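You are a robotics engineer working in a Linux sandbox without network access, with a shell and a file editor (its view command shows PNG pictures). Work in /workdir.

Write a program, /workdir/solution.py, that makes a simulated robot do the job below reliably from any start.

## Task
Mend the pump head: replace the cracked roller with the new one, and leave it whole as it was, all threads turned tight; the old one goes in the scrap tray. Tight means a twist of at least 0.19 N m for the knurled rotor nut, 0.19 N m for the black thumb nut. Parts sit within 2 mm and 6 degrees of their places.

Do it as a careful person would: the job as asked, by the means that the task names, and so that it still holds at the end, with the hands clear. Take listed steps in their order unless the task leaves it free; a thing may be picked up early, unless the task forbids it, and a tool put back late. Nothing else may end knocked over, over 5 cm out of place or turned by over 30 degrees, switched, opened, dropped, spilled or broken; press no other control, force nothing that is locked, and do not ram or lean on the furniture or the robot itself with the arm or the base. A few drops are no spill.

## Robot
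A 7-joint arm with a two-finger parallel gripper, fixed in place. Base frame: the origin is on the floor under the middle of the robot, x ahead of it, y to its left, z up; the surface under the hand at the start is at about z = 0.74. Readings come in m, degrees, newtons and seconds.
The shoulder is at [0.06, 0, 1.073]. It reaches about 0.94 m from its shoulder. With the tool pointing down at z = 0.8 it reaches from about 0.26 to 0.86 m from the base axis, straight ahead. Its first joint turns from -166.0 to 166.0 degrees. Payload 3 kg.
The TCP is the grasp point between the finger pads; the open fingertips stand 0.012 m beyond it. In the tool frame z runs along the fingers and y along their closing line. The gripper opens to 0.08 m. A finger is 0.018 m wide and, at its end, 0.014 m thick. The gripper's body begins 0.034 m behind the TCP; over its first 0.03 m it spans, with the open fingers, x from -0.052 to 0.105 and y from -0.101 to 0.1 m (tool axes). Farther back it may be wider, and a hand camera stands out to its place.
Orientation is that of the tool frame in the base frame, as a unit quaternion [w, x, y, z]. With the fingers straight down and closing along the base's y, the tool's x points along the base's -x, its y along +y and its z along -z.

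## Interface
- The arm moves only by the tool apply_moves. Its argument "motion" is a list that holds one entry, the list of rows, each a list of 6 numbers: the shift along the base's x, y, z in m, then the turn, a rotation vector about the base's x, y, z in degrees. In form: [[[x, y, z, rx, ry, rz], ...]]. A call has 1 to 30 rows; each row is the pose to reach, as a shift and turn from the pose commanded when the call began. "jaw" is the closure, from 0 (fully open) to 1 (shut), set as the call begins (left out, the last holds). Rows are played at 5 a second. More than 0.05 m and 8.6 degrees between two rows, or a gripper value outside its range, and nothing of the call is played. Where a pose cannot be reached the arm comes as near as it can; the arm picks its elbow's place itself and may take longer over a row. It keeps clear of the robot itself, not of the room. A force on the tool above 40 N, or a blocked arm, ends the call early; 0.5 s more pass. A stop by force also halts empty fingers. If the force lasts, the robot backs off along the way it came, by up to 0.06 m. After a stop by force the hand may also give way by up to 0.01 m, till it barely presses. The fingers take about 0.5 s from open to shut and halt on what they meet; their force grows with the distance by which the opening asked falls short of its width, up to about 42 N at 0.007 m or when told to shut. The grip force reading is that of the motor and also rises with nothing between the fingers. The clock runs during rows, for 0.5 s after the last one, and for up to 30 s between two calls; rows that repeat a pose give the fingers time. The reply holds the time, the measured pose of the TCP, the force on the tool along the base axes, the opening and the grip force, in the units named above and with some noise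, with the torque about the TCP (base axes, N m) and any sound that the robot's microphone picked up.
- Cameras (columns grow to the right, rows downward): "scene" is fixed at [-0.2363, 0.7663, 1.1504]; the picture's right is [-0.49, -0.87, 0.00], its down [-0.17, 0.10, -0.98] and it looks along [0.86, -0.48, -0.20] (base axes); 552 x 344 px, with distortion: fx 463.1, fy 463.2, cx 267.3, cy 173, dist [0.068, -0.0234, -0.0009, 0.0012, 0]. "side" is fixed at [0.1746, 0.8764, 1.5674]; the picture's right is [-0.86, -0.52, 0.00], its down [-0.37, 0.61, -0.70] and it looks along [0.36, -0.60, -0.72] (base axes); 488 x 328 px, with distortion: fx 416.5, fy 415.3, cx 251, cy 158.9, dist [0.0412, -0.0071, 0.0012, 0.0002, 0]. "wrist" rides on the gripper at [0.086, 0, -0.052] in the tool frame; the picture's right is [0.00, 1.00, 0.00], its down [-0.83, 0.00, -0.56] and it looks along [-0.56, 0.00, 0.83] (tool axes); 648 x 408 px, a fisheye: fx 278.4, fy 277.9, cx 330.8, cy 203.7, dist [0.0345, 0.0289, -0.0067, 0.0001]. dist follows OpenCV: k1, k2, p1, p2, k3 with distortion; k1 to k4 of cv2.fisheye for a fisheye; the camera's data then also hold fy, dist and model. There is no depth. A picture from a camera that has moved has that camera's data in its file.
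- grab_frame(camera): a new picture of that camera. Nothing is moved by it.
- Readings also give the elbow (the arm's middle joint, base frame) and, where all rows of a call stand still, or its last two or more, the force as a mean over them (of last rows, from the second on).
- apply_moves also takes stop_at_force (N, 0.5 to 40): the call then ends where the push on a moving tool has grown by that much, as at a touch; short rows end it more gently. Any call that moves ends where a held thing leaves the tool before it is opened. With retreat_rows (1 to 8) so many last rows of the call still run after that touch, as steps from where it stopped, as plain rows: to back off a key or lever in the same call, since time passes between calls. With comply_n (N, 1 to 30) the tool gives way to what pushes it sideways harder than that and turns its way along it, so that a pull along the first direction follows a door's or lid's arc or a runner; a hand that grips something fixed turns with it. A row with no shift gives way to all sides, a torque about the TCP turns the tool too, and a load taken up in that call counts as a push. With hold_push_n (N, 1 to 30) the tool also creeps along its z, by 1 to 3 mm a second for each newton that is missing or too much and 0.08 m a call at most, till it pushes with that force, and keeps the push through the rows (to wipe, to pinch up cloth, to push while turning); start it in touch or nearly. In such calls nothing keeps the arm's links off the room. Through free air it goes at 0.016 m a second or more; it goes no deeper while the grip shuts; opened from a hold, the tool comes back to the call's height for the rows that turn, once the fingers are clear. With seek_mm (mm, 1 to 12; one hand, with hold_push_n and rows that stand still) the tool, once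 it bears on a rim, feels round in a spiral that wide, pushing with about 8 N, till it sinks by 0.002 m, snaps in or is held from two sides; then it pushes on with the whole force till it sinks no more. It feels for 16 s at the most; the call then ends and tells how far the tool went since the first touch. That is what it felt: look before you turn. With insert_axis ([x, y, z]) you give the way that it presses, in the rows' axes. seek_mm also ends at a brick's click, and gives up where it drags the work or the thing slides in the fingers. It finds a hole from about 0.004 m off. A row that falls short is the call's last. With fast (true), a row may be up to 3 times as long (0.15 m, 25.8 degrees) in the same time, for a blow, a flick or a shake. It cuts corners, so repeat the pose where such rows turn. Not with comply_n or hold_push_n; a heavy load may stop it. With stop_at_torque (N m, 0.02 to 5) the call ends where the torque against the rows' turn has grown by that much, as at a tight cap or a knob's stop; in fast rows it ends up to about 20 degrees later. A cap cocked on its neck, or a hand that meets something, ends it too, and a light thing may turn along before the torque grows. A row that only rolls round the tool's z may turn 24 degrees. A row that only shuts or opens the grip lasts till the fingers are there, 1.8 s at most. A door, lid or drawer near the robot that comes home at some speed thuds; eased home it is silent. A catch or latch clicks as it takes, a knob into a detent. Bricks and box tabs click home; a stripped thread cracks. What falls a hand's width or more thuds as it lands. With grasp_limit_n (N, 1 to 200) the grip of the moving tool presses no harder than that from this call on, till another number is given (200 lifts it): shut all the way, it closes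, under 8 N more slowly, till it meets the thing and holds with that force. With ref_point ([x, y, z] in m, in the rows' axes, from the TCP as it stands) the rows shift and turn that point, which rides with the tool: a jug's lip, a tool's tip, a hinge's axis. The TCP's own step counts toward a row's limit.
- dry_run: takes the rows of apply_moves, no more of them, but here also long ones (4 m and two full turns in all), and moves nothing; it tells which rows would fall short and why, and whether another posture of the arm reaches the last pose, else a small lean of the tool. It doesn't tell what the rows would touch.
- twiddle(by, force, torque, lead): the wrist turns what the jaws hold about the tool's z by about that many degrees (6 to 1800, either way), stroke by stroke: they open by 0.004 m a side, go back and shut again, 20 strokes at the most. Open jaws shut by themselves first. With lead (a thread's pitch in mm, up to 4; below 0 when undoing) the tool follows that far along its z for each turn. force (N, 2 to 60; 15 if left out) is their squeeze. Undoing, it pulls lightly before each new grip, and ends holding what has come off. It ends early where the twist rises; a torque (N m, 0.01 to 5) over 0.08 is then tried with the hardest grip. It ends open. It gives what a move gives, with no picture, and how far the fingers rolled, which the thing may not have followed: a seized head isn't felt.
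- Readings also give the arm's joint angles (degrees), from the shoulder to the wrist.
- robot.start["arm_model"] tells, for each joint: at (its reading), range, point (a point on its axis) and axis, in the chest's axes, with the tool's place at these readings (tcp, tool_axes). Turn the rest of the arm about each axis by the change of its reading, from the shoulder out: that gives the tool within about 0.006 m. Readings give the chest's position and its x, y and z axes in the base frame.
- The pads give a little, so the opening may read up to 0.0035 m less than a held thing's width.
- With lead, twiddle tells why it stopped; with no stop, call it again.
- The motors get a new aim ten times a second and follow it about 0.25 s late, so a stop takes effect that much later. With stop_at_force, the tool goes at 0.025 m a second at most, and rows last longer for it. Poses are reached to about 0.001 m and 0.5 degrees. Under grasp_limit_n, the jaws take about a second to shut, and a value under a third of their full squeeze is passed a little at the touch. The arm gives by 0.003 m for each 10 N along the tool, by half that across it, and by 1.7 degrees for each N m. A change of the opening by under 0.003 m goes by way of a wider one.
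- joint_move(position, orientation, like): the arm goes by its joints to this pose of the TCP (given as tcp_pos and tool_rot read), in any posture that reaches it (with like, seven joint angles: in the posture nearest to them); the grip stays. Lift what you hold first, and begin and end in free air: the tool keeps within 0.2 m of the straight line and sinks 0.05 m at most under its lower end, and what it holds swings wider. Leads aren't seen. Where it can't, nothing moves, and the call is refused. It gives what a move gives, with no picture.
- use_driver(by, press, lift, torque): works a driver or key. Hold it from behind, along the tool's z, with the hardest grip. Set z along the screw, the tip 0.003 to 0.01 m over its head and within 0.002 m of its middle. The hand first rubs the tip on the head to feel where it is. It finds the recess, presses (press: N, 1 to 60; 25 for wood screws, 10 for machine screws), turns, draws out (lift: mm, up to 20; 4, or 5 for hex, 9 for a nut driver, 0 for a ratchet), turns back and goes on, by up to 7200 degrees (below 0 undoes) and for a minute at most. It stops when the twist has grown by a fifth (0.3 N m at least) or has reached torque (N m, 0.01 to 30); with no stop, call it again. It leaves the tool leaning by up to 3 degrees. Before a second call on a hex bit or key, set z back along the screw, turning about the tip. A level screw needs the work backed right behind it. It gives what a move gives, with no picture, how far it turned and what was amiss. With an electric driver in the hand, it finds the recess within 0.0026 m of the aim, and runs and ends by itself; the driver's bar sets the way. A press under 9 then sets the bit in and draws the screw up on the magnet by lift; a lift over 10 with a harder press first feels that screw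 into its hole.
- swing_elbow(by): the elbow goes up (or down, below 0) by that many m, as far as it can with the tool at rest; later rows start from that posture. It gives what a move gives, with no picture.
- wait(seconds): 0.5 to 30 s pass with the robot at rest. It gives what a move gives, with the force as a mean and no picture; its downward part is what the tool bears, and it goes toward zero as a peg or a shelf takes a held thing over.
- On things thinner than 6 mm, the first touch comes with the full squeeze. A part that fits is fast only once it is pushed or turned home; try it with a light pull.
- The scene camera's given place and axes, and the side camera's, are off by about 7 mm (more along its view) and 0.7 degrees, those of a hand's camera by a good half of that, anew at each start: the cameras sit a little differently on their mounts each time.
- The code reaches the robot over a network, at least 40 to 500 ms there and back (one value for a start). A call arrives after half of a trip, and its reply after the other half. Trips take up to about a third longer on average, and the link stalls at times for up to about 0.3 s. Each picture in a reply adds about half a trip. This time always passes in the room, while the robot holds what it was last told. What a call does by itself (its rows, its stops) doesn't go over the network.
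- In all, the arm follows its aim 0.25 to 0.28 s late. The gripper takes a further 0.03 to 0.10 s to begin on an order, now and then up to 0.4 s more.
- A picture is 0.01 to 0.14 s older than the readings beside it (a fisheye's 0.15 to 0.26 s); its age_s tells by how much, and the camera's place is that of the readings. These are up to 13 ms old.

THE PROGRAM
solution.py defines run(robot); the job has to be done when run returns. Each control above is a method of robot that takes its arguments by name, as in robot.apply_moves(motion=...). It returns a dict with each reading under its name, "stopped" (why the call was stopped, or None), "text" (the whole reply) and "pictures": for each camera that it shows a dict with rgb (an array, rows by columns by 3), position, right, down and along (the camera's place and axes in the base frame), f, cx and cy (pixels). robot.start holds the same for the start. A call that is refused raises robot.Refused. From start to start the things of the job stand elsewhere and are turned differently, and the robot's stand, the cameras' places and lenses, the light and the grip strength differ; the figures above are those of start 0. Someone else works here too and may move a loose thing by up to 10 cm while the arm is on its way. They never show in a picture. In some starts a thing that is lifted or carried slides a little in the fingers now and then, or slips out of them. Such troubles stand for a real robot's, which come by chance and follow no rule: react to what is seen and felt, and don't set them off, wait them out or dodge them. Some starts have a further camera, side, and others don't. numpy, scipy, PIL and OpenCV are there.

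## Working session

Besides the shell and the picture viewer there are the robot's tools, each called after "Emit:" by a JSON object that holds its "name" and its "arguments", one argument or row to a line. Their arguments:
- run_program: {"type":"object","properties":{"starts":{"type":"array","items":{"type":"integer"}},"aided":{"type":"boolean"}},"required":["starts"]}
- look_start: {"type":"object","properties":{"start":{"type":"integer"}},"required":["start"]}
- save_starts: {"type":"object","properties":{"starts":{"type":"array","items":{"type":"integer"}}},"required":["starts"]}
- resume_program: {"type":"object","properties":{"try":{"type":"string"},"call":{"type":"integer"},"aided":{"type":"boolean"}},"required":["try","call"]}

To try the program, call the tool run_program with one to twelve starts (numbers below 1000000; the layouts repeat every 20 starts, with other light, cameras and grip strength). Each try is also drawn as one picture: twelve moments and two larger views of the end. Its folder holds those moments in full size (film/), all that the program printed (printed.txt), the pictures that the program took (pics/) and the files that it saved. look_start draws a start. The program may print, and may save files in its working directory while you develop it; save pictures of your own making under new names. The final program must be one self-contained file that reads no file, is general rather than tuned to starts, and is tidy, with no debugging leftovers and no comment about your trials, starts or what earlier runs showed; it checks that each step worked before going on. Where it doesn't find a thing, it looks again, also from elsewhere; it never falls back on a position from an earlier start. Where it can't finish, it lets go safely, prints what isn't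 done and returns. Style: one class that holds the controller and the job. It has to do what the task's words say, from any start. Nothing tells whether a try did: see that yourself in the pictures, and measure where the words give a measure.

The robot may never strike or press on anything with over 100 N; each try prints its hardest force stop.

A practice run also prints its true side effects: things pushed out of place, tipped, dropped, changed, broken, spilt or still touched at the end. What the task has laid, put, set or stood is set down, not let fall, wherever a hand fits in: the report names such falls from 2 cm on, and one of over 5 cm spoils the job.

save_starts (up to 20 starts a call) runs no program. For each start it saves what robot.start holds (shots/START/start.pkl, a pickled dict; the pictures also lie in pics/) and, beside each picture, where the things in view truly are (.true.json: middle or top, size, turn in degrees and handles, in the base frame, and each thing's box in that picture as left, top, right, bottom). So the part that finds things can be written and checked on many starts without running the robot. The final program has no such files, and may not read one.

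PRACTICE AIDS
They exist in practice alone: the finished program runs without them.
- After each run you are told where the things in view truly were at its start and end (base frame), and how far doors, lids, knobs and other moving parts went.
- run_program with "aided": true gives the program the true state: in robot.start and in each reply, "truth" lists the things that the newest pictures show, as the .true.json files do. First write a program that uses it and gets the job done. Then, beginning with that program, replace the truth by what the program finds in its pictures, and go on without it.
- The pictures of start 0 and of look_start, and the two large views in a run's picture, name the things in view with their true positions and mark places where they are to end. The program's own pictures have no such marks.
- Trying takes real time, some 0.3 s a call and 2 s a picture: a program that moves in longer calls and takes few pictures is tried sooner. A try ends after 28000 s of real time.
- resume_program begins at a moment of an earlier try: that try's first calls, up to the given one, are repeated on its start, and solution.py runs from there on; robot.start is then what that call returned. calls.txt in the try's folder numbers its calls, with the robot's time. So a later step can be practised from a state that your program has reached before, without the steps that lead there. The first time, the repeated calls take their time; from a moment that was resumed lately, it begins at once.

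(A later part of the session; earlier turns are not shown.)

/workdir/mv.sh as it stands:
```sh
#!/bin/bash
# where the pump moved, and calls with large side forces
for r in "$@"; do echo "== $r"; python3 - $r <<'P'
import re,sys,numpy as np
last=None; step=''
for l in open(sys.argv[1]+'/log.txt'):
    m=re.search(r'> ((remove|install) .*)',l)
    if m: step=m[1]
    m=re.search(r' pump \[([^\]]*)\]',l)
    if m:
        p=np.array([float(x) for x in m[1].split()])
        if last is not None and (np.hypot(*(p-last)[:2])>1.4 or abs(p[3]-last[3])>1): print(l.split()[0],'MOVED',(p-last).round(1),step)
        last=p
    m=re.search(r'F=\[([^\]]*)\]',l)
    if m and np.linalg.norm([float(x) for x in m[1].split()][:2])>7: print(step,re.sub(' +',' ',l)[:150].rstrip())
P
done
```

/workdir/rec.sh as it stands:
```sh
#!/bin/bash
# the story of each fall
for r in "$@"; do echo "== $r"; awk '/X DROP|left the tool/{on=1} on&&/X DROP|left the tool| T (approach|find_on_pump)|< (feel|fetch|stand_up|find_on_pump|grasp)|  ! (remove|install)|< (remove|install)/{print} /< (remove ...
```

Emit:
{"name": "run_program", "arguments": {
  "starts": [100,101,102,103,104,105,106,107,108,109,110,117],
  "aided": true
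}}

```text
start 100: the program ran to its end; ended at 1429 s after 783 calls; force stops 0; side effects: none; picture: runs/023_start100/film.png
truly, at the start (base frame, m): roller middle [0.634, 0.464, 0.831], turned -45.0 degrees; roller middle [0.59, 0.452, 0.831], turned -45.0 degrees; roller middle [0.463, 0.345, 0.753], turned 147.0 degrees; rotor plate middle [0.619, 0.449, 0.853], turned -45.0 degrees; pump cover middle [0.615, 0.445, 0.899], turned -45.0 degrees; nylon spacer middle [0.566, 0.494, 0.897], turned -45.0 degrees; nylon spacer middle [0.664, 0.397, 0.897], turned -45.0 degrees; knurled rotor nut middle [0.615, 0.445, 0.868], turned -45.0 degrees; black thumb nut middle [0.566, 0.494, 0.907], turned -45.0 degrees; black thumb nut middle [0.664, 0.397, 0.907], turned -45.0 degrees; cracked roller middle [0.622, 0.42, 0.831], turned -45.0 degrees; scrap top [0.702, 0.193, 0.744], turned -57.0 degrees
truly, at the end (base frame, m): roller middle [0.633, 0.464, 0.831], turned -45.0 degrees; roller middle [0.59, 0.452, 0.831], turned -45.0 degrees; roller middle [0.622, 0.42, 0.831], turned -122.0 degrees; rotor plate middle [0.619, 0.449, 0.853], turned -45.0 degrees; pump cover middle [0.615, 0.445, 0.899], turned -44.0 degrees; nylon spacer middle [0.566, 0.494, 0.897], turned -45.0 degrees; nylon spacer middle [0.664, 0.397, 0.897], turned -44.0 degrees; knurled rotor nut middle [0.615, 0.445, 0.868], turned 175.0 degrees; black thumb nut middle [0.566, 0.494, 0.907], turned -169.0 degrees; black thumb nut middle [0.664, 0.397, 0.907], turned -177.0 degrees; cracked roller middle [0.702, 0.194, 0.757], turned -135.0 degrees; scrap top [0.702, 0.193, 0.744], turned -57.0 degrees; roller pump middle [0.615, 0.445, 0.826], turned -45.0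 degrees; pump leaflet middle [0.729, 0.608, 0.873], turned -44.0 degrees; spares dish middle [0.46, 0.573, 0.746], turned -39.0 degrees
The pump head is mended.

start 101: the program ran to its end; ended at 1406 s after 779 calls; force stops 0; side effects: none; picture: runs/023_start101/film.png
truly, at the start (base frame, m): roller middle [0.563, 0.393, 0.831], turned -45.0 degrees; roller middle [0.519, 0.381, 0.831], turned -45.0 degrees; roller middle [0.252, 0.548, 0.753], turned -64.0 degrees; rotor plate middle [0.548, 0.378, 0.853], turned -45.0 degrees; pump cover middle [0.544, 0.375, 0.899], turned -45.0 degrees; nylon spacer middle [0.496, 0.424, 0.897], turned -45.0 degrees; nylon spacer middle [0.593, 0.326, 0.897], turned -45.0 degrees; knurled rotor nut middle [0.544, 0.375, 0.868], turned -45.0 degrees; black thumb nut middle [0.496, 0.424, 0.907], turned -45.0 degrees; black thumb nut middle [0.593, 0.326, 0.907], turned -45.0 degrees; cracked roller middle [0.551, 0.35, 0.831], turned -45.0 degrees; scrap top [0.662, 0.183, 0.744], turned -43.0 degrees; spares dish middle [0.389, 0.502, 0.746], turned -39.0 degrees; end plate middle [0.163, 0.735, 0.753], turned -41.0 degrees
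truly, at the end (base frame, m): roller middle [0.562, 0.394, 0.831], turned -44.0 degrees; roller middle [0.519, 0.381, 0.831], turned -44.0 degrees; roller middle [0.551, 0.35, 0.831], turned 27.0 degrees; rotor plate middle [0.545, 0.37, 0.853], turned -164.0 degrees; pump cover middle [0.545, 0.375, 0.899], turned -44.0 degrees; nylon spacer middle [0.495, 0.423, 0.897], turned -39.0 degrees; nylon spacer middle [0.594, 0.326, 0.897], turned -43.0 degrees; knurled rotor nut middle [0.544, 0.375, 0.868], turned 169.0 degrees; black thumb nut middle [0.495, 0.423, 0.907], turned -170.0 degrees; black thumb nut middle [0.594, 0.327, 0.907], turned -166.0 degrees; cracked roller middle [0.661, 0.183, 0.757], turned -135.0 degrees; scrap top [0.662, 0.183, 0.744], turned -43.0 degrees; roller pump middle [0.544, 0.375, 0.826], turned -44.0 degrees; pump leaflet middle [0.67, 0.598, 0.873], turned -34.0 degrees; spares dish middle [0.389, 0.502, 0.746], turned -39.0 degrees; scrap tray middle [0.662, 0.183, 0.751], turned -43.0 degrees
The pump head is mended.

start 102: the program ran to its end; ended at 2041 s after 999 calls; force stops 1, the hardest at 40 N; side effects: none; picture: runs/023_start102/film.png
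truly, at the start (base frame, m): roller middle [0.598, 0.358, 0.831], turned -45.0 degrees; roller middle [0.555, 0.346, 0.831], turned -45.0 degrees; roller middle [0.638, 0.494, 0.753], turned -26.0 degrees; rotor plate middle [0.584, 0.343, 0.853], turned -45.0 degrees; pump cover middle [0.58, 0.339, 0.899], turned -45.0 degrees; nylon spacer middle [0.531, 0.388, 0.897], turned -45.0 degrees; nylon spacer middle [0.629, 0.291, 0.897], turned -45.0 degrees; knurled rotor nut middle [0.58, 0.339, 0.868], turned -45.0 degrees; black thumb nut middle [0.531, 0.388, 0.907], turned -45.0 degrees; black thumb nut middle [0.629, 0.291, 0.907], turned -45.0 degrees; cracked roller middle [0.587, 0.314, 0.831], turned -45.0 degrees; scrap top [0.76, 0.203, 0.744], turned -30.0 degrees; roller pump middle [0.58, 0.339, 0.826], turned -45.0 degrees
truly, at the end (base frame, m): roller middle [0.597, 0.356, 0.831], turned -46.0 degrees; roller middle [0.554, 0.345, 0.831], turned -46.0 degrees; roller middle [0.585, 0.313, 0.831], turned 93.0 degrees; rotor plate middle [0.582, 0.342, 0.853], turned -46.0 degrees; pump cover middle [0.579, 0.338, 0.899], turned -46.0 degrees; nylon spacer middle [0.531, 0.387, 0.897], turned -59.0 degrees; nylon spacer middle [0.627, 0.288, 0.897], turned -47.0 degrees; knurled rotor nut middle [0.578, 0.338, 0.868], turned 144.0 degrees; black thumb nut middle [0.53, 0.387, 0.907], turned -65.0 degrees; black thumb nut middle [0.627, 0.288, 0.907], turned 171.0 degrees; cracked roller middle [0.762, 0.202, 0.757], turned -135.0 degrees; scrap top [0.76, 0.203, 0.744], turned -30.0 degrees; roller pump middle [0.578, 0.338, 0.826], turned -46.0 degrees; spares dish middle [0.424, 0.467, 0.746], turned -39.0 degrees; pump leaflet middle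 [0.7, 0.643, 0.873], turned -44.0 degrees; scrap tray middle [0.76, 0.203, 0.751], turned -30.0 degrees
the thumb nut slipped out of the fingers
the spacer slipped out of the fingers
the rotor nut slipped out of the fingers
the rotor nut slipped out of the fingers
the rotor nut slipped out of the fingers
The pump head is mended.

start 103: the program ran to its end; ended at 1612 s after 741 calls; force stops 0; side effects: none; picture: runs/023_start103/film.png
truly, at the start (base frame, m): roller middle [0.563, 0.464, 0.831], turned -45.0 degrees; roller middle [0.519, 0.452, 0.831], turned -45.0 degrees; roller middle [0.555, 0.259, 0.753], turned 39.0 degrees; rotor plate middle [0.548, 0.449, 0.853], turned -45.0 degrees; pump cover middle [0.544, 0.445, 0.899], turned -45.0 degrees; nylon spacer middle [0.496, 0.494, 0.897], turned -45.0 degrees; nylon spacer middle [0.593, 0.397, 0.897], turned -45.0 degrees; knurled rotor nut middle [0.544, 0.445, 0.868], turned -45.0 degrees; black thumb nut middle [0.496, 0.494, 0.907], turned -45.0 degrees; black thumb nut middle [0.593, 0.397, 0.907], turned -45.0 degrees; cracked roller middle [0.551, 0.42, 0.831], turned -45.0 degrees; scrap top [0.687, 0.285, 0.744], turned -41.0 degrees
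truly, at the end (base frame, m): roller middle [0.563, 0.464, 0.831], turned -45.0 degrees; roller middle [0.519, 0.453, 0.831], turned -45.0 degrees; roller middle [0.551, 0.421, 0.831], turned 128.0 degrees; rotor plate middle [0.548, 0.45, 0.853], turned -45.0 degrees; pump cover middle [0.545, 0.445, 0.899], turned -44.0 degrees; nylon spacer middle [0.495, 0.494, 0.897], turned -47.0 degrees; nylon spacer middle [0.594, 0.398, 0.897], turned -40.0 degrees; knurled rotor nut middle [0.544, 0.446, 0.868], turned 165.0 degrees; black thumb nut middle [0.495, 0.494, 0.907], turned -78.0 degrees; black thumb nut middle [0.593, 0.397, 0.907], turned -163.0 degrees; cracked roller middle [0.689, 0.287, 0.757], turned -135.0 degrees; scrap top [0.687, 0.285, 0.744], turned -41.0 degrees; roller pump middle [0.544, 0.446, 0.826], turned -45.0 degrees; spares dish middle [0.389, 0.573, 0.746], turned -39.0 degrees; pump leaflet middle [0.788, 0.548, 0.873], turned -32.0 degrees; scrap tray middle [0.687, 0.285, 0.751], turned -41.0 degrees
The pump head is mended.

start 104: the program ran to its end; ended at 1625 s after 750 calls; force stops 0; side effects: none; picture: runs/023_start104/film.png
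truly, at the start (base frame, m): roller middle [0.626, -0.22, 0.831], turned -90.0 degrees; roller middle [0.587, -0.197, 0.831], turned -90.0 degrees; roller middle [0.4, -0.188, 0.753], turned -105.0 degrees; rotor plate middle [0.605, -0.22, 0.853], turned -90.0 degrees; pump cover middle [0.6, -0.22, 0.899], turned -90.0 degrees; nylon spacer middle [0.6, -0.151, 0.897], turned -90.0 degrees; nylon spacer middle [0.6, -0.289, 0.897], turned -90.0 degrees; knurled rotor nut middle [0.6, -0.22, 0.868], turned -90.0 degrees; black thumb nut middle [0.6, -0.151, 0.907], turned -90.0 degrees; black thumb nut middle [0.6, -0.289, 0.907], turned -90.0 degrees; cracked roller middle [0.587, -0.242, 0.831], turned -90.0 degrees; scrap top [0.525, -0.46, 0.744], turned -70.0 degrees
truly, at the end (base frame, m): roller middle [0.626, -0.219, 0.831], turned -90.0 degrees; roller middle [0.587, -0.197, 0.831], turned -90.0 degrees; roller middle [0.587, -0.242, 0.831], turned -16.0 degrees; rotor plate middle [0.605, -0.22, 0.853], turned -90.0 degrees; pump cover middle [0.6, -0.22, 0.899], turned -90.0 degrees; nylon spacer middle [0.6, -0.151, 0.897], turned -90.0 degrees; nylon spacer middle [0.599, -0.289, 0.897], turned -89.0 degrees; knurled rotor nut middle [0.6, -0.219, 0.868], turned 93.0 degrees; black thumb nut middle [0.599, -0.15, 0.907], turned -80.0 degrees; black thumb nut middle [0.6, -0.288, 0.907], turned -138.0 degrees; cracked roller middle [0.529, -0.447, 0.757], turned -154.0 degrees; scrap top [0.525, -0.46, 0.744], turned -70.0 degrees; roller pump middle [0.6, -0.219, 0.826], turned -90.0 degrees; spares dish middle [0.58, -0.02, 0.746], turned -84.0 degrees; pump leaflet middle [0.887, -0.21, 0.873], turned -100.0 degrees
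The pump head is mended.

start 105: the program ran to its end; ended at 1470 s after 816 calls; force stops 0; side effects: none; picture: runs/023_start105/film.png
truly, at the start (base frame, m): roller middle [0.563, 0.464, 0.831], turned -45.0 degrees; roller middle [0.519, 0.452, 0.831], turned -45.0 degrees; roller middle [0.463, 0.616, 0.753], turned 74.0 degrees; rotor plate middle [0.548, 0.449, 0.853], turned -45.0 degrees; pump cover middle [0.544, 0.445, 0.899], turned -45.0 degrees; nylon spacer middle [0.496, 0.494, 0.897], turned -45.0 degrees; nylon spacer middle [0.593, 0.397, 0.897], turned -45.0 degrees; knurled rotor nut middle [0.544, 0.445, 0.868], turned -45.0 degrees; black thumb nut middle [0.496, 0.494, 0.907], turned -45.0 degrees; black thumb nut middle [0.593, 0.397, 0.907], turned -45.0 degrees; cracked roller middle [0.551, 0.42, 0.831], turned -45.0 degrees; scrap top [0.647, 0.283, 0.744], turned -48.0 degrees
truly, at the end (base frame, m): roller middle [0.563, 0.464, 0.831], turned -45.0 degrees; roller middle [0.52, 0.452, 0.831], turned -45.0 degrees; roller middle [0.551, 0.42, 0.831], turned -121.0 degrees; rotor plate middle [0.548, 0.449, 0.853], turned -45.0 degrees; pump cover middle [0.544, 0.446, 0.899], turned -45.0 degrees; nylon spacer middle [0.496, 0.494, 0.897], turned -44.0 degrees; nylon spacer middle [0.593, 0.397, 0.897], turned -79.0 degrees; knurled rotor nut middle [0.544, 0.445, 0.868], turned 179.0 degrees; black thumb nut middle [0.495, 0.494, 0.907], turned -74.0 degrees; black thumb nut middle [0.593, 0.397, 0.907], turned -153.0 degrees; cracked roller middle [0.646, 0.283, 0.757], turned -14.0 degrees; scrap top [0.647, 0.283, 0.744], turned -48.0 degrees; roller pump middle [0.544, 0.445, 0.826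], turned -45.0 degrees; spares dish middle [0.389, 0.573, 0.746], turned -39.0 degrees; pump leaflet middle [0.735, 0.625, 0.873], turned -61.0 degrees; scrap tray middle [0.647, 0.283, 0.751], turned -48.0 degrees
the cover slipped out of the fingers
The pump head is mended.

start 106: the program ran to its end; ended at 1428 s after 764 calls; force stops 0; side effects: none; picture: runs/023_start106/film.png
truly, at the start (base frame, m): roller middle [0.634, 0.393, 0.831], turned -45.0 degrees; roller middle [0.59, 0.381, 0.831], turned -45.0 degrees; roller middle [0.497, 0.3, 0.753], turned -145.0 degrees; rotor plate middle [0.619, 0.378, 0.853], turned -45.0 degrees; pump cover middle [0.615, 0.375, 0.899], turned -45.0 degrees; nylon spacer middle [0.566, 0.424, 0.897], turned -45.0 degrees; nylon spacer middle [0.664, 0.326, 0.897], turned -45.0 degrees; knurled rotor nut middle [0.615, 0.375, 0.868], turned -45.0 degrees; black thumb nut middle [0.566, 0.424, 0.907], turned -45.0 degrees; black thumb nut middle [0.664, 0.326, 0.907], turned -45.0 degrees; cracked roller middle [0.622, 0.35, 0.831], turned -45.0 degrees; scrap top [0.709, 0.192, 0.744], turned -59.0 degrees
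truly, at the end (base frame, m): roller middle [0.633, 0.393, 0.831], turned -45.0 degrees; roller middle [0.59, 0.381, 0.831], turned -45.0 degrees; roller middle [0.621, 0.349, 0.831], turned -56.0 degrees; rotor plate middle [0.618, 0.377, 0.853], turned -45.0 degrees; pump cover middle [0.615, 0.374, 0.899], turned -45.0 degrees; nylon spacer middle [0.566, 0.422, 0.897], turned -44.0 degrees; nylon spacer middle [0.664, 0.325, 0.897], turned -45.0 degrees; knurled rotor nut middle [0.615, 0.374, 0.868], turned 159.0 degrees; black thumb nut middle [0.566, 0.423, 0.907], turned -90.0 degrees; black thumb nut middle [0.663, 0.325, 0.907], turned 176.0 degrees; cracked roller middle [0.711, 0.189, 0.757], turned 180.0 degrees; scrap top [0.709, 0.192, 0.744], turned -59.0 degrees; roller pump middle [0.615, 0.374, 0.826], turned -45.0 degrees; spares dish middle [0.46, 0.502, 0.746], turned -39.0 degrees; pump leaflet middle [0.751, 0.611, 0.873], turned -52.0 degrees; scrap tray middle [0.709, 0.192, 0.751], turned -59.0 degrees
The pump head is mended.

start 107: the program ran to its end; ended at 1400 s after 799 calls; force stops 0; side effects: none; picture: runs/023_start107/film.png
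truly, at the start (base frame, m): roller middle [0.563, 0.464, 0.831], turned -45.0 degrees; roller middle [0.519, 0.452, 0.831], turned -45.0 degrees; roller middle [0.274, 0.603, 0.753], turned 174.0 degrees; rotor plate middle [0.548, 0.449, 0.853], turned -45.0 degrees; pump cover middle [0.544, 0.445, 0.899], turned -45.0 degrees; nylon spacer middle [0.496, 0.494, 0.897], turned -45.0 degrees; nylon spacer middle [0.593, 0.397, 0.897], turned -45.0 degrees; knurled rotor nut middle [0.544, 0.445, 0.868], turned -45.0 degrees; black thumb nut middle [0.496, 0.494, 0.907], turned -45.0 degrees; black thumb nut middle [0.593, 0.397, 0.907], turned -45.0 degrees; cracked roller middle [0.551, 0.42, 0.831], turned -45.0 degrees; scrap top [0.716, 0.289, 0.744], turned -74.0 degrees
truly, at the end (base frame, m): roller middle [0.562, 0.463, 0.831], turned -44.0 degrees; roller middle [0.519, 0.451, 0.831], turned -45.0 degrees; roller middle [0.551, 0.419, 0.831], turned -95.0 degrees; rotor plate middle [0.548, 0.448, 0.853], turned -45.0 degrees; pump cover middle [0.544, 0.445, 0.899], turned -45.0 degrees; nylon spacer middle [0.495, 0.493, 0.897], turned -43.0 degrees; nylon spacer middle [0.592, 0.396, 0.897], turned -44.0 degrees; knurled rotor nut middle [0.544, 0.444, 0.868], turned 171.0 degrees; black thumb nut middle [0.495, 0.493, 0.907], turned -164.0 degrees; black thumb nut middle [0.592, 0.396, 0.907], turned -175.0 degrees; cracked roller middle [0.715, 0.29, 0.757], turned -134.0 degrees; scrap top [0.716, 0.289, 0.744], turned -74.0 degrees; roller pump middle [0.544, 0.444, 0.826], turned -45.0 degrees; spares dish middle [0.389, 0.573, 0.746], turned -39.0 degrees; pump leaflet middle [0.747, 0.623, 0.873], turned -55.0 degrees; scrap tray middle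 [0.716, 0.289, 0.751], turned -74.0 degrees
The pump head is mended.

start 108: the program ran to its end; ended at 970 s after 536 calls; force stops 0; side effects: none; picture: runs/023_start108/film.png
truly, at the start (base frame, m): roller middle [0.669, 0.429, 0.831], turned -45.0 degrees; roller middle [0.625, 0.417, 0.831], turned -45.0 degrees; roller middle [0.593, 0.592, 0.753], turned -54.0 degrees; rotor plate middle [0.654, 0.414, 0.853], turned -45.0 degrees; pump cover middle [0.651, 0.41, 0.899], turned -45.0 degrees; nylon spacer middle [0.602, 0.459, 0.897], turned -45.0 degrees; nylon spacer middle [0.699, 0.361, 0.897], turned -45.0 degrees; knurled rotor nut middle [0.651, 0.41, 0.868], turned -45.0 degrees; black thumb nut middle [0.602, 0.459, 0.907], turned -45.0 degrees; black thumb nut middle [0.699, 0.361, 0.907], turned -45.0 degrees; cracked roller middle [0.657, 0.385, 0.831], turned -45.0 degrees; scrap top [0.827, 0.197, 0.744], turned -60.0 degrees
truly, at the end (base frame, m): roller middle [0.668, 0.428, 0.831], turned -45.0 degrees; roller middle [0.625, 0.416, 0.831], turned -45.0 degrees; roller middle [0.593, 0.592, 0.753], turned -54.0 degrees; rotor plate middle [0.525, 0.335, 0.748], turned 130.0 degrees; pump cover middle [0.367, 0.386, 0.751], turned -45.0 degrees; nylon spacer middle [0.553, 0.163, 0.744], turned -44.0 degrees; nylon spacer middle [0.604, 0.112, 0.744], turned -45.0 degrees; knurled rotor nut middle [0.487, 0.322, 0.746], turned 23.0 degrees; black thumb nut middle [0.453, 0.261, 0.746], turned 47.0 degrees; black thumb nut middle [0.503, 0.211, 0.746], turned 58.0 degrees; cracked roller middle [0.656, 0.384, 0.831], turned -45.0 degrees; scrap top [0.827, 0.197, 0.744], turned -60.0 degrees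; roller pump middle [0.65, 0.41, 0.826], turned -45.0 degrees; spares dish middle [0.495, 0.537, 0.746], turned -39.0 degrees
the rotor plate slipped out of the fingers
Stopped: the rotor plate is lost or lies where the fingers cannot get at it. Not done: take off the rotor plate; find the cracked roller; put the cracked roller in the scrap tray; fit the new roller; fit the rotor plate; fit the rotor nut; fit the cover; fit the spacer; fit the spacer; fit the thumb nut; fit the thumb nut.

start 109: the program ran to its end; ended at 1543 s after 862 calls; force stops 0; side effects: none; picture: runs/023_start109/film.png
truly, at the start (base frame, m): roller middle [0.563, 0.464, 0.831], turned -45.0 degrees; roller middle [0.519, 0.452, 0.831], turned -45.0 degrees; roller middle [0.482, 0.677, 0.753], turned 90.0 degrees; rotor plate middle [0.548, 0.449, 0.853], turned -45.0 degrees; pump cover middle [0.544, 0.445, 0.899], turned -45.0 degrees; nylon spacer middle [0.496, 0.494, 0.897], turned -45.0 degrees; nylon spacer middle [0.593, 0.397, 0.897], turned -45.0 degrees; knurled rotor nut middle [0.544, 0.445, 0.868], turned -45.0 degrees; black thumb nut middle [0.496, 0.494, 0.907], turned -45.0 degrees; black thumb nut middle [0.593, 0.397, 0.907], turned -45.0 degrees; cracked roller middle [0.551, 0.42, 0.831], turned -45.0 degrees; scrap top [0.752, 0.316, 0.744], turned -26.0 degrees
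truly, at the end (base frame, m): roller middle [0.564, 0.464, 0.831], turned -45.0 degrees; roller middle [0.52, 0.453, 0.831], turned -45.0 degrees; roller middle [0.552, 0.421, 0.831], turned 180.0 degrees; rotor plate middle [0.549, 0.449, 0.853], turned -46.0 degrees; pump cover middle [0.546, 0.446, 0.899], turned -45.0 degrees; nylon spacer middle [0.496, 0.495, 0.897], turned -67.0 degrees; nylon spacer middle [0.594, 0.397, 0.897], turned -41.0 degrees; knurled rotor nut middle [0.545, 0.446, 0.868], turned -88.0 degrees; black thumb nut middle [0.497, 0.495, 0.907], turned -100.0 degrees; black thumb nut middle [0.594, 0.397, 0.907], turned -179.0 degrees; cracked roller middle [0.751, 0.315, 0.757], turned -135.0 degrees; scrap top [0.752, 0.316, 0.744], turned -26.0 degrees; roller pump middle [0.545, 0.446, 0.826], turned -45.0 degrees; spares dish middle [0.389, 0.573, 0.746], turned -39.0 degrees; pump leaflet middle [0.698, 0.726, 0.873], turned -43.0 degrees
The pump head is mended.

start 110: the program ran to its end; ended at 1564 s after 813 calls; force stops 0; side effects: none; picture: runs/023_start110/film.png
truly, at the start (base frame, m): roller middle [0.598, 0.429, 0.831], turned -45.0 degrees; roller middle [0.555, 0.417, 0.831], turned -45.0 degrees; roller middle [0.457, 0.357, 0.753], turned -73.0 degrees; rotor plate middle [0.584, 0.414, 0.853], turned -45.0 degrees; pump cover middle [0.58, 0.41, 0.899], turned -45.0 degrees; nylon spacer middle [0.531, 0.459, 0.897], turned -45.0 degrees; nylon spacer middle [0.629, 0.361, 0.897], turned -45.0 degrees; knurled rotor nut middle [0.58, 0.41, 0.868], turned -45.0 degrees; black thumb nut middle [0.531, 0.459, 0.907], turned -45.0 degrees; black thumb nut middle [0.629, 0.361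, 0.907], turned -45.0 degrees; cracked roller middle [0.587, 0.385, 0.831], turned -45.0 degrees; scrap top [0.79, 0.222, 0.744], turned -67.0 degrees
truly, at the end (base frame, m): roller middle [0.597, 0.428, 0.831], turned -45.0 degrees; roller middle [0.554, 0.416, 0.831], turned -45.0 degrees; roller middle [0.586, 0.385, 0.831], turned 17.0 degrees; rotor plate middle [0.583, 0.413, 0.853], turned -45.0 degrees; pump cover middle [0.58, 0.409, 0.899], turned -45.0 degrees; nylon spacer middle [0.53, 0.459, 0.897], turned -46.0 degrees; nylon spacer middle [0.628, 0.361, 0.897], turned -73.0 degrees; knurled rotor nut middle [0.579, 0.409, 0.868], turned 154.0 degrees; black thumb nut middle [0.53, 0.458, 0.907], turned -170.0 degrees; black thumb nut middle [0.628, 0.361, 0.907], turned -180.0 degrees; cracked roller middle [0.792, 0.221, 0.757], turned -135.0 degrees; scrap top [0.79, 0.222, 0.744], turned -67.0 degrees; roller pump middle [0.579, 0.409, 0.826], turned -45.0 degrees; spares dish middle [0.424, 0.537, 0.746], turned -39.0 degrees; pump leaflet middle [0.732, 0.647, 0.873], turned -54.0 degrees
The pump head is mended.

start 117: the program ran to its end; ended at 1586 s after 899 calls; force stops 0; side effects: none; picture: runs/023_start117/film.png
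truly, at the start (base frame, m): roller middle [0.626, -0.17, 0.831], turned -90.0 degrees; roller middle [0.587, -0.147, 0.831], turned -90.0 degrees; roller middle [0.583, 0.072, 0.757], turned -120.0 degrees; rotor plate middle [0.605, -0.17, 0.853], turned -90.0 degrees; pump cover middle [0.6, -0.17, 0.899], turned -90.0 degrees; nylon spacer middle [0.6, -0.101, 0.897], turned -90.0 degrees; nylon spacer middle [0.6, -0.239, 0.897], turned -90.0 degrees; knurled rotor nut middle [0.6, -0.17, 0.868], turned -90.0 degrees; black thumb nut middle [0.6, -0.101, 0.907], turned -90.0 degrees; black thumb nut middle [0.6, -0.239, 0.907], turned -90.0 degrees; cracked roller middle [0.587, -0.192, 0.831], turned -90.0 degrees; scrap top [0.543, -0.452, 0.744], turned -74.0 degrees
truly, at the end (base frame, m): roller middle [0.624, -0.171, 0.831], turned -91.0 degrees; roller middle [0.585, -0.148, 0.831], turned -91.0 degrees; roller middle [0.585, -0.193, 0.831], turned -31.0 degrees; rotor plate middle [0.603, -0.171, 0.853], turned -90.0 degrees; pump cover middle [0.598, -0.171, 0.899], turned -90.0 degrees; nylon spacer middle [0.599, -0.102, 0.897], turned -90.0 degrees; nylon spacer middle [0.597, -0.239, 0.897], turned -91.0 degrees; knurled rotor nut middle [0.598, -0.17, 0.868], turned 86.0 degrees; black thumb nut middle [0.598, -0.101, 0.907], turned -15.0 degrees; black thumb nut middle [0.597, -0.239, 0.907], turned -87.0 degrees; cracked roller middle [0.544, -0.441, 0.757], turned -177.0 degrees; scrap top [0.543, -0.452, 0.744], turned -74.0 degrees; roller pump middle [0.598, -0.17, 0.826], turned -91.0 degrees; pump leaflet middle [0.814, -0.061, 0.873], turned -93.0 degrees; spares dish middle [0.558, 0.055, 0.746], turned -102.0 degrees
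the rotor nut slipped out of the fingers
the cover slipped out of the fingers
the thumb nut slipped out of the fingers
The pump head is mended.
```

```bash
cd /workdir; for s in 102 105 108 117; do echo == $s; grep -B2 -E 'left the tool' runs/023_start$s/log.txt | grep -vE '^--' | sed -E "s/stop_at_/s_/g; s/ +/ /g; s/; the commanded.*measured one//" | cut -c1-150; done; ./rec.sh runs/023_start108; ./mv.sh runs/023* | grep -E 'MOVED|==' | tr '\n' ' '
```

```text
== 102
 224 431.1 . apply 2 {'jaw': 1.0} [-68.6 0. 168.4] j7=10 F=[-1. 2.4 0.2] Mz=0.0 w=14.3 
 224 431.1 < grasp spacer = True cpu 0.0
 225 434.3 . apply 10 {'s_force': 10} [-67.6 0.6 193. ] j7=9 F=[ 1. -0.1 0. ] Mz=-0.03 w=0.0 r 10: the held thing left the tool 
 507 1007.2 > insert rotor nut
 507 1007.2 > carry [578.4 338. 879. ] rot
 508 1010.3 . apply 10 [ -44.8 -171.5 151.9] j7=-20 F=[ 0.4 0.2 -0.2] Mz=0.02 w=0.0 r 10: the held thing left the tool 
 593 1203.0 > insert rotor nut
 593 1203.0 > carry [579.7 338.8 878.7] rot
 594 1205.2 . apply 5 [ 262.5 -202.6 64.9] j7=-80 F=[-0.9 0.1 0.7] Mz=0.0 w=0.0 r 5: the held thing left the tool 
 626 1271.0 > feel rotor nut
 626 1271.0 > track_pump
 627 1272.0 . apply 9 [ 292. -205.6 31. ] j7=-54 F=[0. 0.1 1.3] Mz=-0.01 w=0.0 r 1: the held thing left the tool 
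== 105
 538 986.3 > feel cover
 538 986.3 > track_pump
 539 987.3 . apply 5 [-187.7 -213.5 142.5] j7=26 F=[-0.4 0.5 0.7] Mz=-0.03 w=0.1 r 2: the held thing left the tool 
== 108
 331 617.1 > carry [556.9 257.8 759.4] rot
 332 618.8 . apply 5 [ -0.3 0.2 206.1] j7=28 F=[-0.1 -0.4 -0.4] Mz=0.01 w=24.5 
 333 622.1 . apply 11 [ 40.1 -172.7 152.5] j7=-23 F=[-1.4 0.1 -0.5] Mz=0.0 w=0.1 r 11: the held thing left the tool ['heard: thud']
== 117
 295 517.0 < carry = None cpu 0.0
 295 517.0 > put_down [ 422.5 -125.5 756.6]
 296 521.6 . apply 30 {'s_force': 4} [ -44.9 -176.8 78.6] j7=-45 F=[-0.7 0.4 0.9] Mz=0.01 w=0.4 r 20: the held thing left the tool 
 575 1024.2 > feel cover
 575 1024.2 > track_pump
 576 1025.2 . apply 7 [-369. -215.6 88.1] j7=-20 F=[-1.8 -2.1 1.4] Mz=0.01 w=0.2 r 3: the held thing left the tool 
 771 1359.6 > feel thumb nut
 771 1359.6 > track_pump
 772 1360.4 . apply 6 [ -35.4 -244. 95.6] j7=-74 F=[ 0.4 -0.2 -0.7] Mz=0.02 w=0.0 r 1: the held thing left the tool 
== runs/023_start108
333 . apply 11 [ 40.1 -172.7 152.5] j7=-23 F=[-1.4 0.1 -0.5] Mz=0.0 w=0.1 r 11: the held thing left the tool; the commanded pose i
342 < feel rotor plate = None
348 < find_on_pump rotor plate = None
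437 T approach rotor plate rotor plate [ -36.9 -146. 0. ] err [-3.8 -3.8 -0.8] tilt 180
438 < grasp rotor plate = False
460 T approach rotor plate rotor plate [ -38.4 -148.3 0. ] err [-6.5 -4.3 -0.8] tilt 180
461 < grasp rotor plate = False
534 ! remove RuntimeError('the rotor plate is lost or lies where the fingers cannot get at it')
== runs/023_start100 == runs/023_start101 == runs/023_start102 == runs/023_start103 == runs/023_start104 == runs/023_start105 == runs/023_start106 == runs/023_start107 == runs/023_start108 == runs/023_start109 == runs/023_start110 == runs/023_start117 
```

```bash
cd /workdir; awk '/left the tool/{on=1} on' runs/023_start108/log.txt | grep -vE 'wait|> track_pump|< track_pump|pump \[' | sed -E "s/stop_at_/s_/g; s/ +/ /g" | cut -c1-150 | head -48
```

```text
 333 622.1 . apply 11 [ 40.1 -172.7 152.5] j7=-23 F=[-1.4 0.1 -0.5] Mz=0.0 w=0.1 r 11: the held thing left the tool; the commanded pose is now the mea
 333 622.1 ! carry InterruptedError('the rotor plate slipped out of the fingers')
 333 622.1 ! park InterruptedError('the rotor plate slipped out of the fingers')
 333 622.1 > feel rotor plate
 334 623.6 . apply 4 [ 40.3 -173.1 215.2] j7=-21 F=[ 0.4 -0.4 -0.3] Mz=-0.04 w=0.1 
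 335 625.7 . apply 7 [ -0.6 -0.3 215.3] j7=-14 F=[-0.6 0.4 0. ] Mz=0.03 w=0.1 
 337 627.0 . picture 48
 338 629.5 . apply 7 {'jaw': 0.85} [ 0.3 0.3 214.5] j7=28 F=[-0.5 0.4 -0.3] Mz=0.0 w=11.7 
 339 631.4 . apply 6 [ 0.1 0. 166.8] j7=27 F=[ 0.3 0.2 -0.9] Mz=-0.01 w=11.7 
 340 634.5 . apply 12 {'s_force': 5} [ -0. 0.4 137.3] j7=27 F=[-0.7 0.5 -0.2] Mz=-0.01 w=11.7 
 341 636.6 . apply 7 {'s_force': 4} [ -0.2 0.4 129.8] j7=27 F=[0.3 0. 0.9] Mz=0.01 w=11.7 
 342 638.4 . apply 5 [ 0.6 -0.3 215.2] j7=28 F=[-0.9 0.4 -0.2] Mz=0.01 w=11.7 
 342 638.4 < feel rotor plate = None cpu 0.1
 342 638.4 > retrieve rotor plate
 342 638.4 > find_on_pump rotor plate
 343 640.5 . apply 7 [ -0. 0.6 214.7] j7=-14 F=[-0.2 0. 0.5] Mz=0.0 w=11.7 
 345 641.8 . picture 49
 346 644.4 . apply 4 [ 94. 0.8 240.2] j7=-21 F=[ 0.7 -0.1 -0.5] Mz=-0.04 w=11.7 
 348 645.7 . picture 50
 348 645.7 < find_on_pump rotor plate = None cpu 0.7
 348 645.7 > pick_up rotor plate 1 postures
 348 645.7 > approach rotor plate 1 postures ()
 349 649.6 . apply 7 [ 39.5 -173.3 216.1] j7=-20 F=[ 0.2 -0.5 -0.5] Mz=0.0 w=11.7 
 351 650.9 . picture 51
 351 650.9 < candidates rotor plate = () cpu 0.0
 352 652.3 . apply 2 [ 39.5 -173.2 216.2] j7=-20 F=[0.4 0.4 0.8] Mz=-0.02 w=11.7 
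 354 653.6 . picture 52
 354 653.6 < candidates rotor plate = ([524.4 333.2 739.2 400.5]) cpu 0.0
 354 653.6 < recognise = (rotor plate, [521. 332. 739.2 408.8]) cpu 0.0
 354 653.6 < stance rotor plate = (543.71, -15) cpu 0.0
 354 653.6 > free_spot rotor plate
 355 655.3 . apply 3 [ 20.9 -225.5 216.1] j7=-18 F=[-0.4 -0.1 0.8] Mz=0.01 w=11.7 
 357 656.6 . picture 53
 357 656.6 < free_spot rotor plate = [563.5 250.3 739.2 315.5] cpu 0.1
 358 659.1 . apply 7 {'jaw': 0.55} [ -37.9 -144.9 215.2] j7=45 F=[ 0. 0.2 -0.5] Mz=0.05 w=35.9 
 359 665.9 . apply 30 {'s_force': 4} [ -37.6 -145.8 83.7] j7=47 F=[-1.2 0.2 -0.5] Mz=0.0 w=35.9 
 360 667.4 . apply 4 {'s_force': 4} [ -37.8 -145.6 75. ] j7=47 F=[ 1. -0.1 0. ] Mz=0.0 w=35.9 
 362 668.7 . picture 54
 362 668.7 < recognise = None cpu 0.1
 362 668.7 < recognise = None cpu 0.0
 363 671.2 . apply 7 [ -36.8 -145.8 214.7] j7=44 F=[-0.3 0. 0. ] Mz=0.02 w=35.9 
 364 673.3 . apply 7 [ -0.4 -240.4 330.7] j7=-14 F=[-0.4 -0.4 0. ] Mz=0.0 w=35.9 
 366 674.6 . picture 55
 366 674.6 < candidates rotor plate = ([523.8 334.5 739.2 400.5], [817.8 190.5 739.2 335.5]) cpu 0.2
 366 674.6 < candidates rotor plate = () cpu 0.0
 366 674.6 < candidates rotor plate = ([817.8 190.5 739.2 335.5]) cpu 0.0
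 367 677.1 . apply 6 [ -38.7 -141. 214.1] j7=-12 F=[ 0.7 -0.2 -0.4] Mz=0.01 w=35.9 
 369 678.4 . picture 56
```

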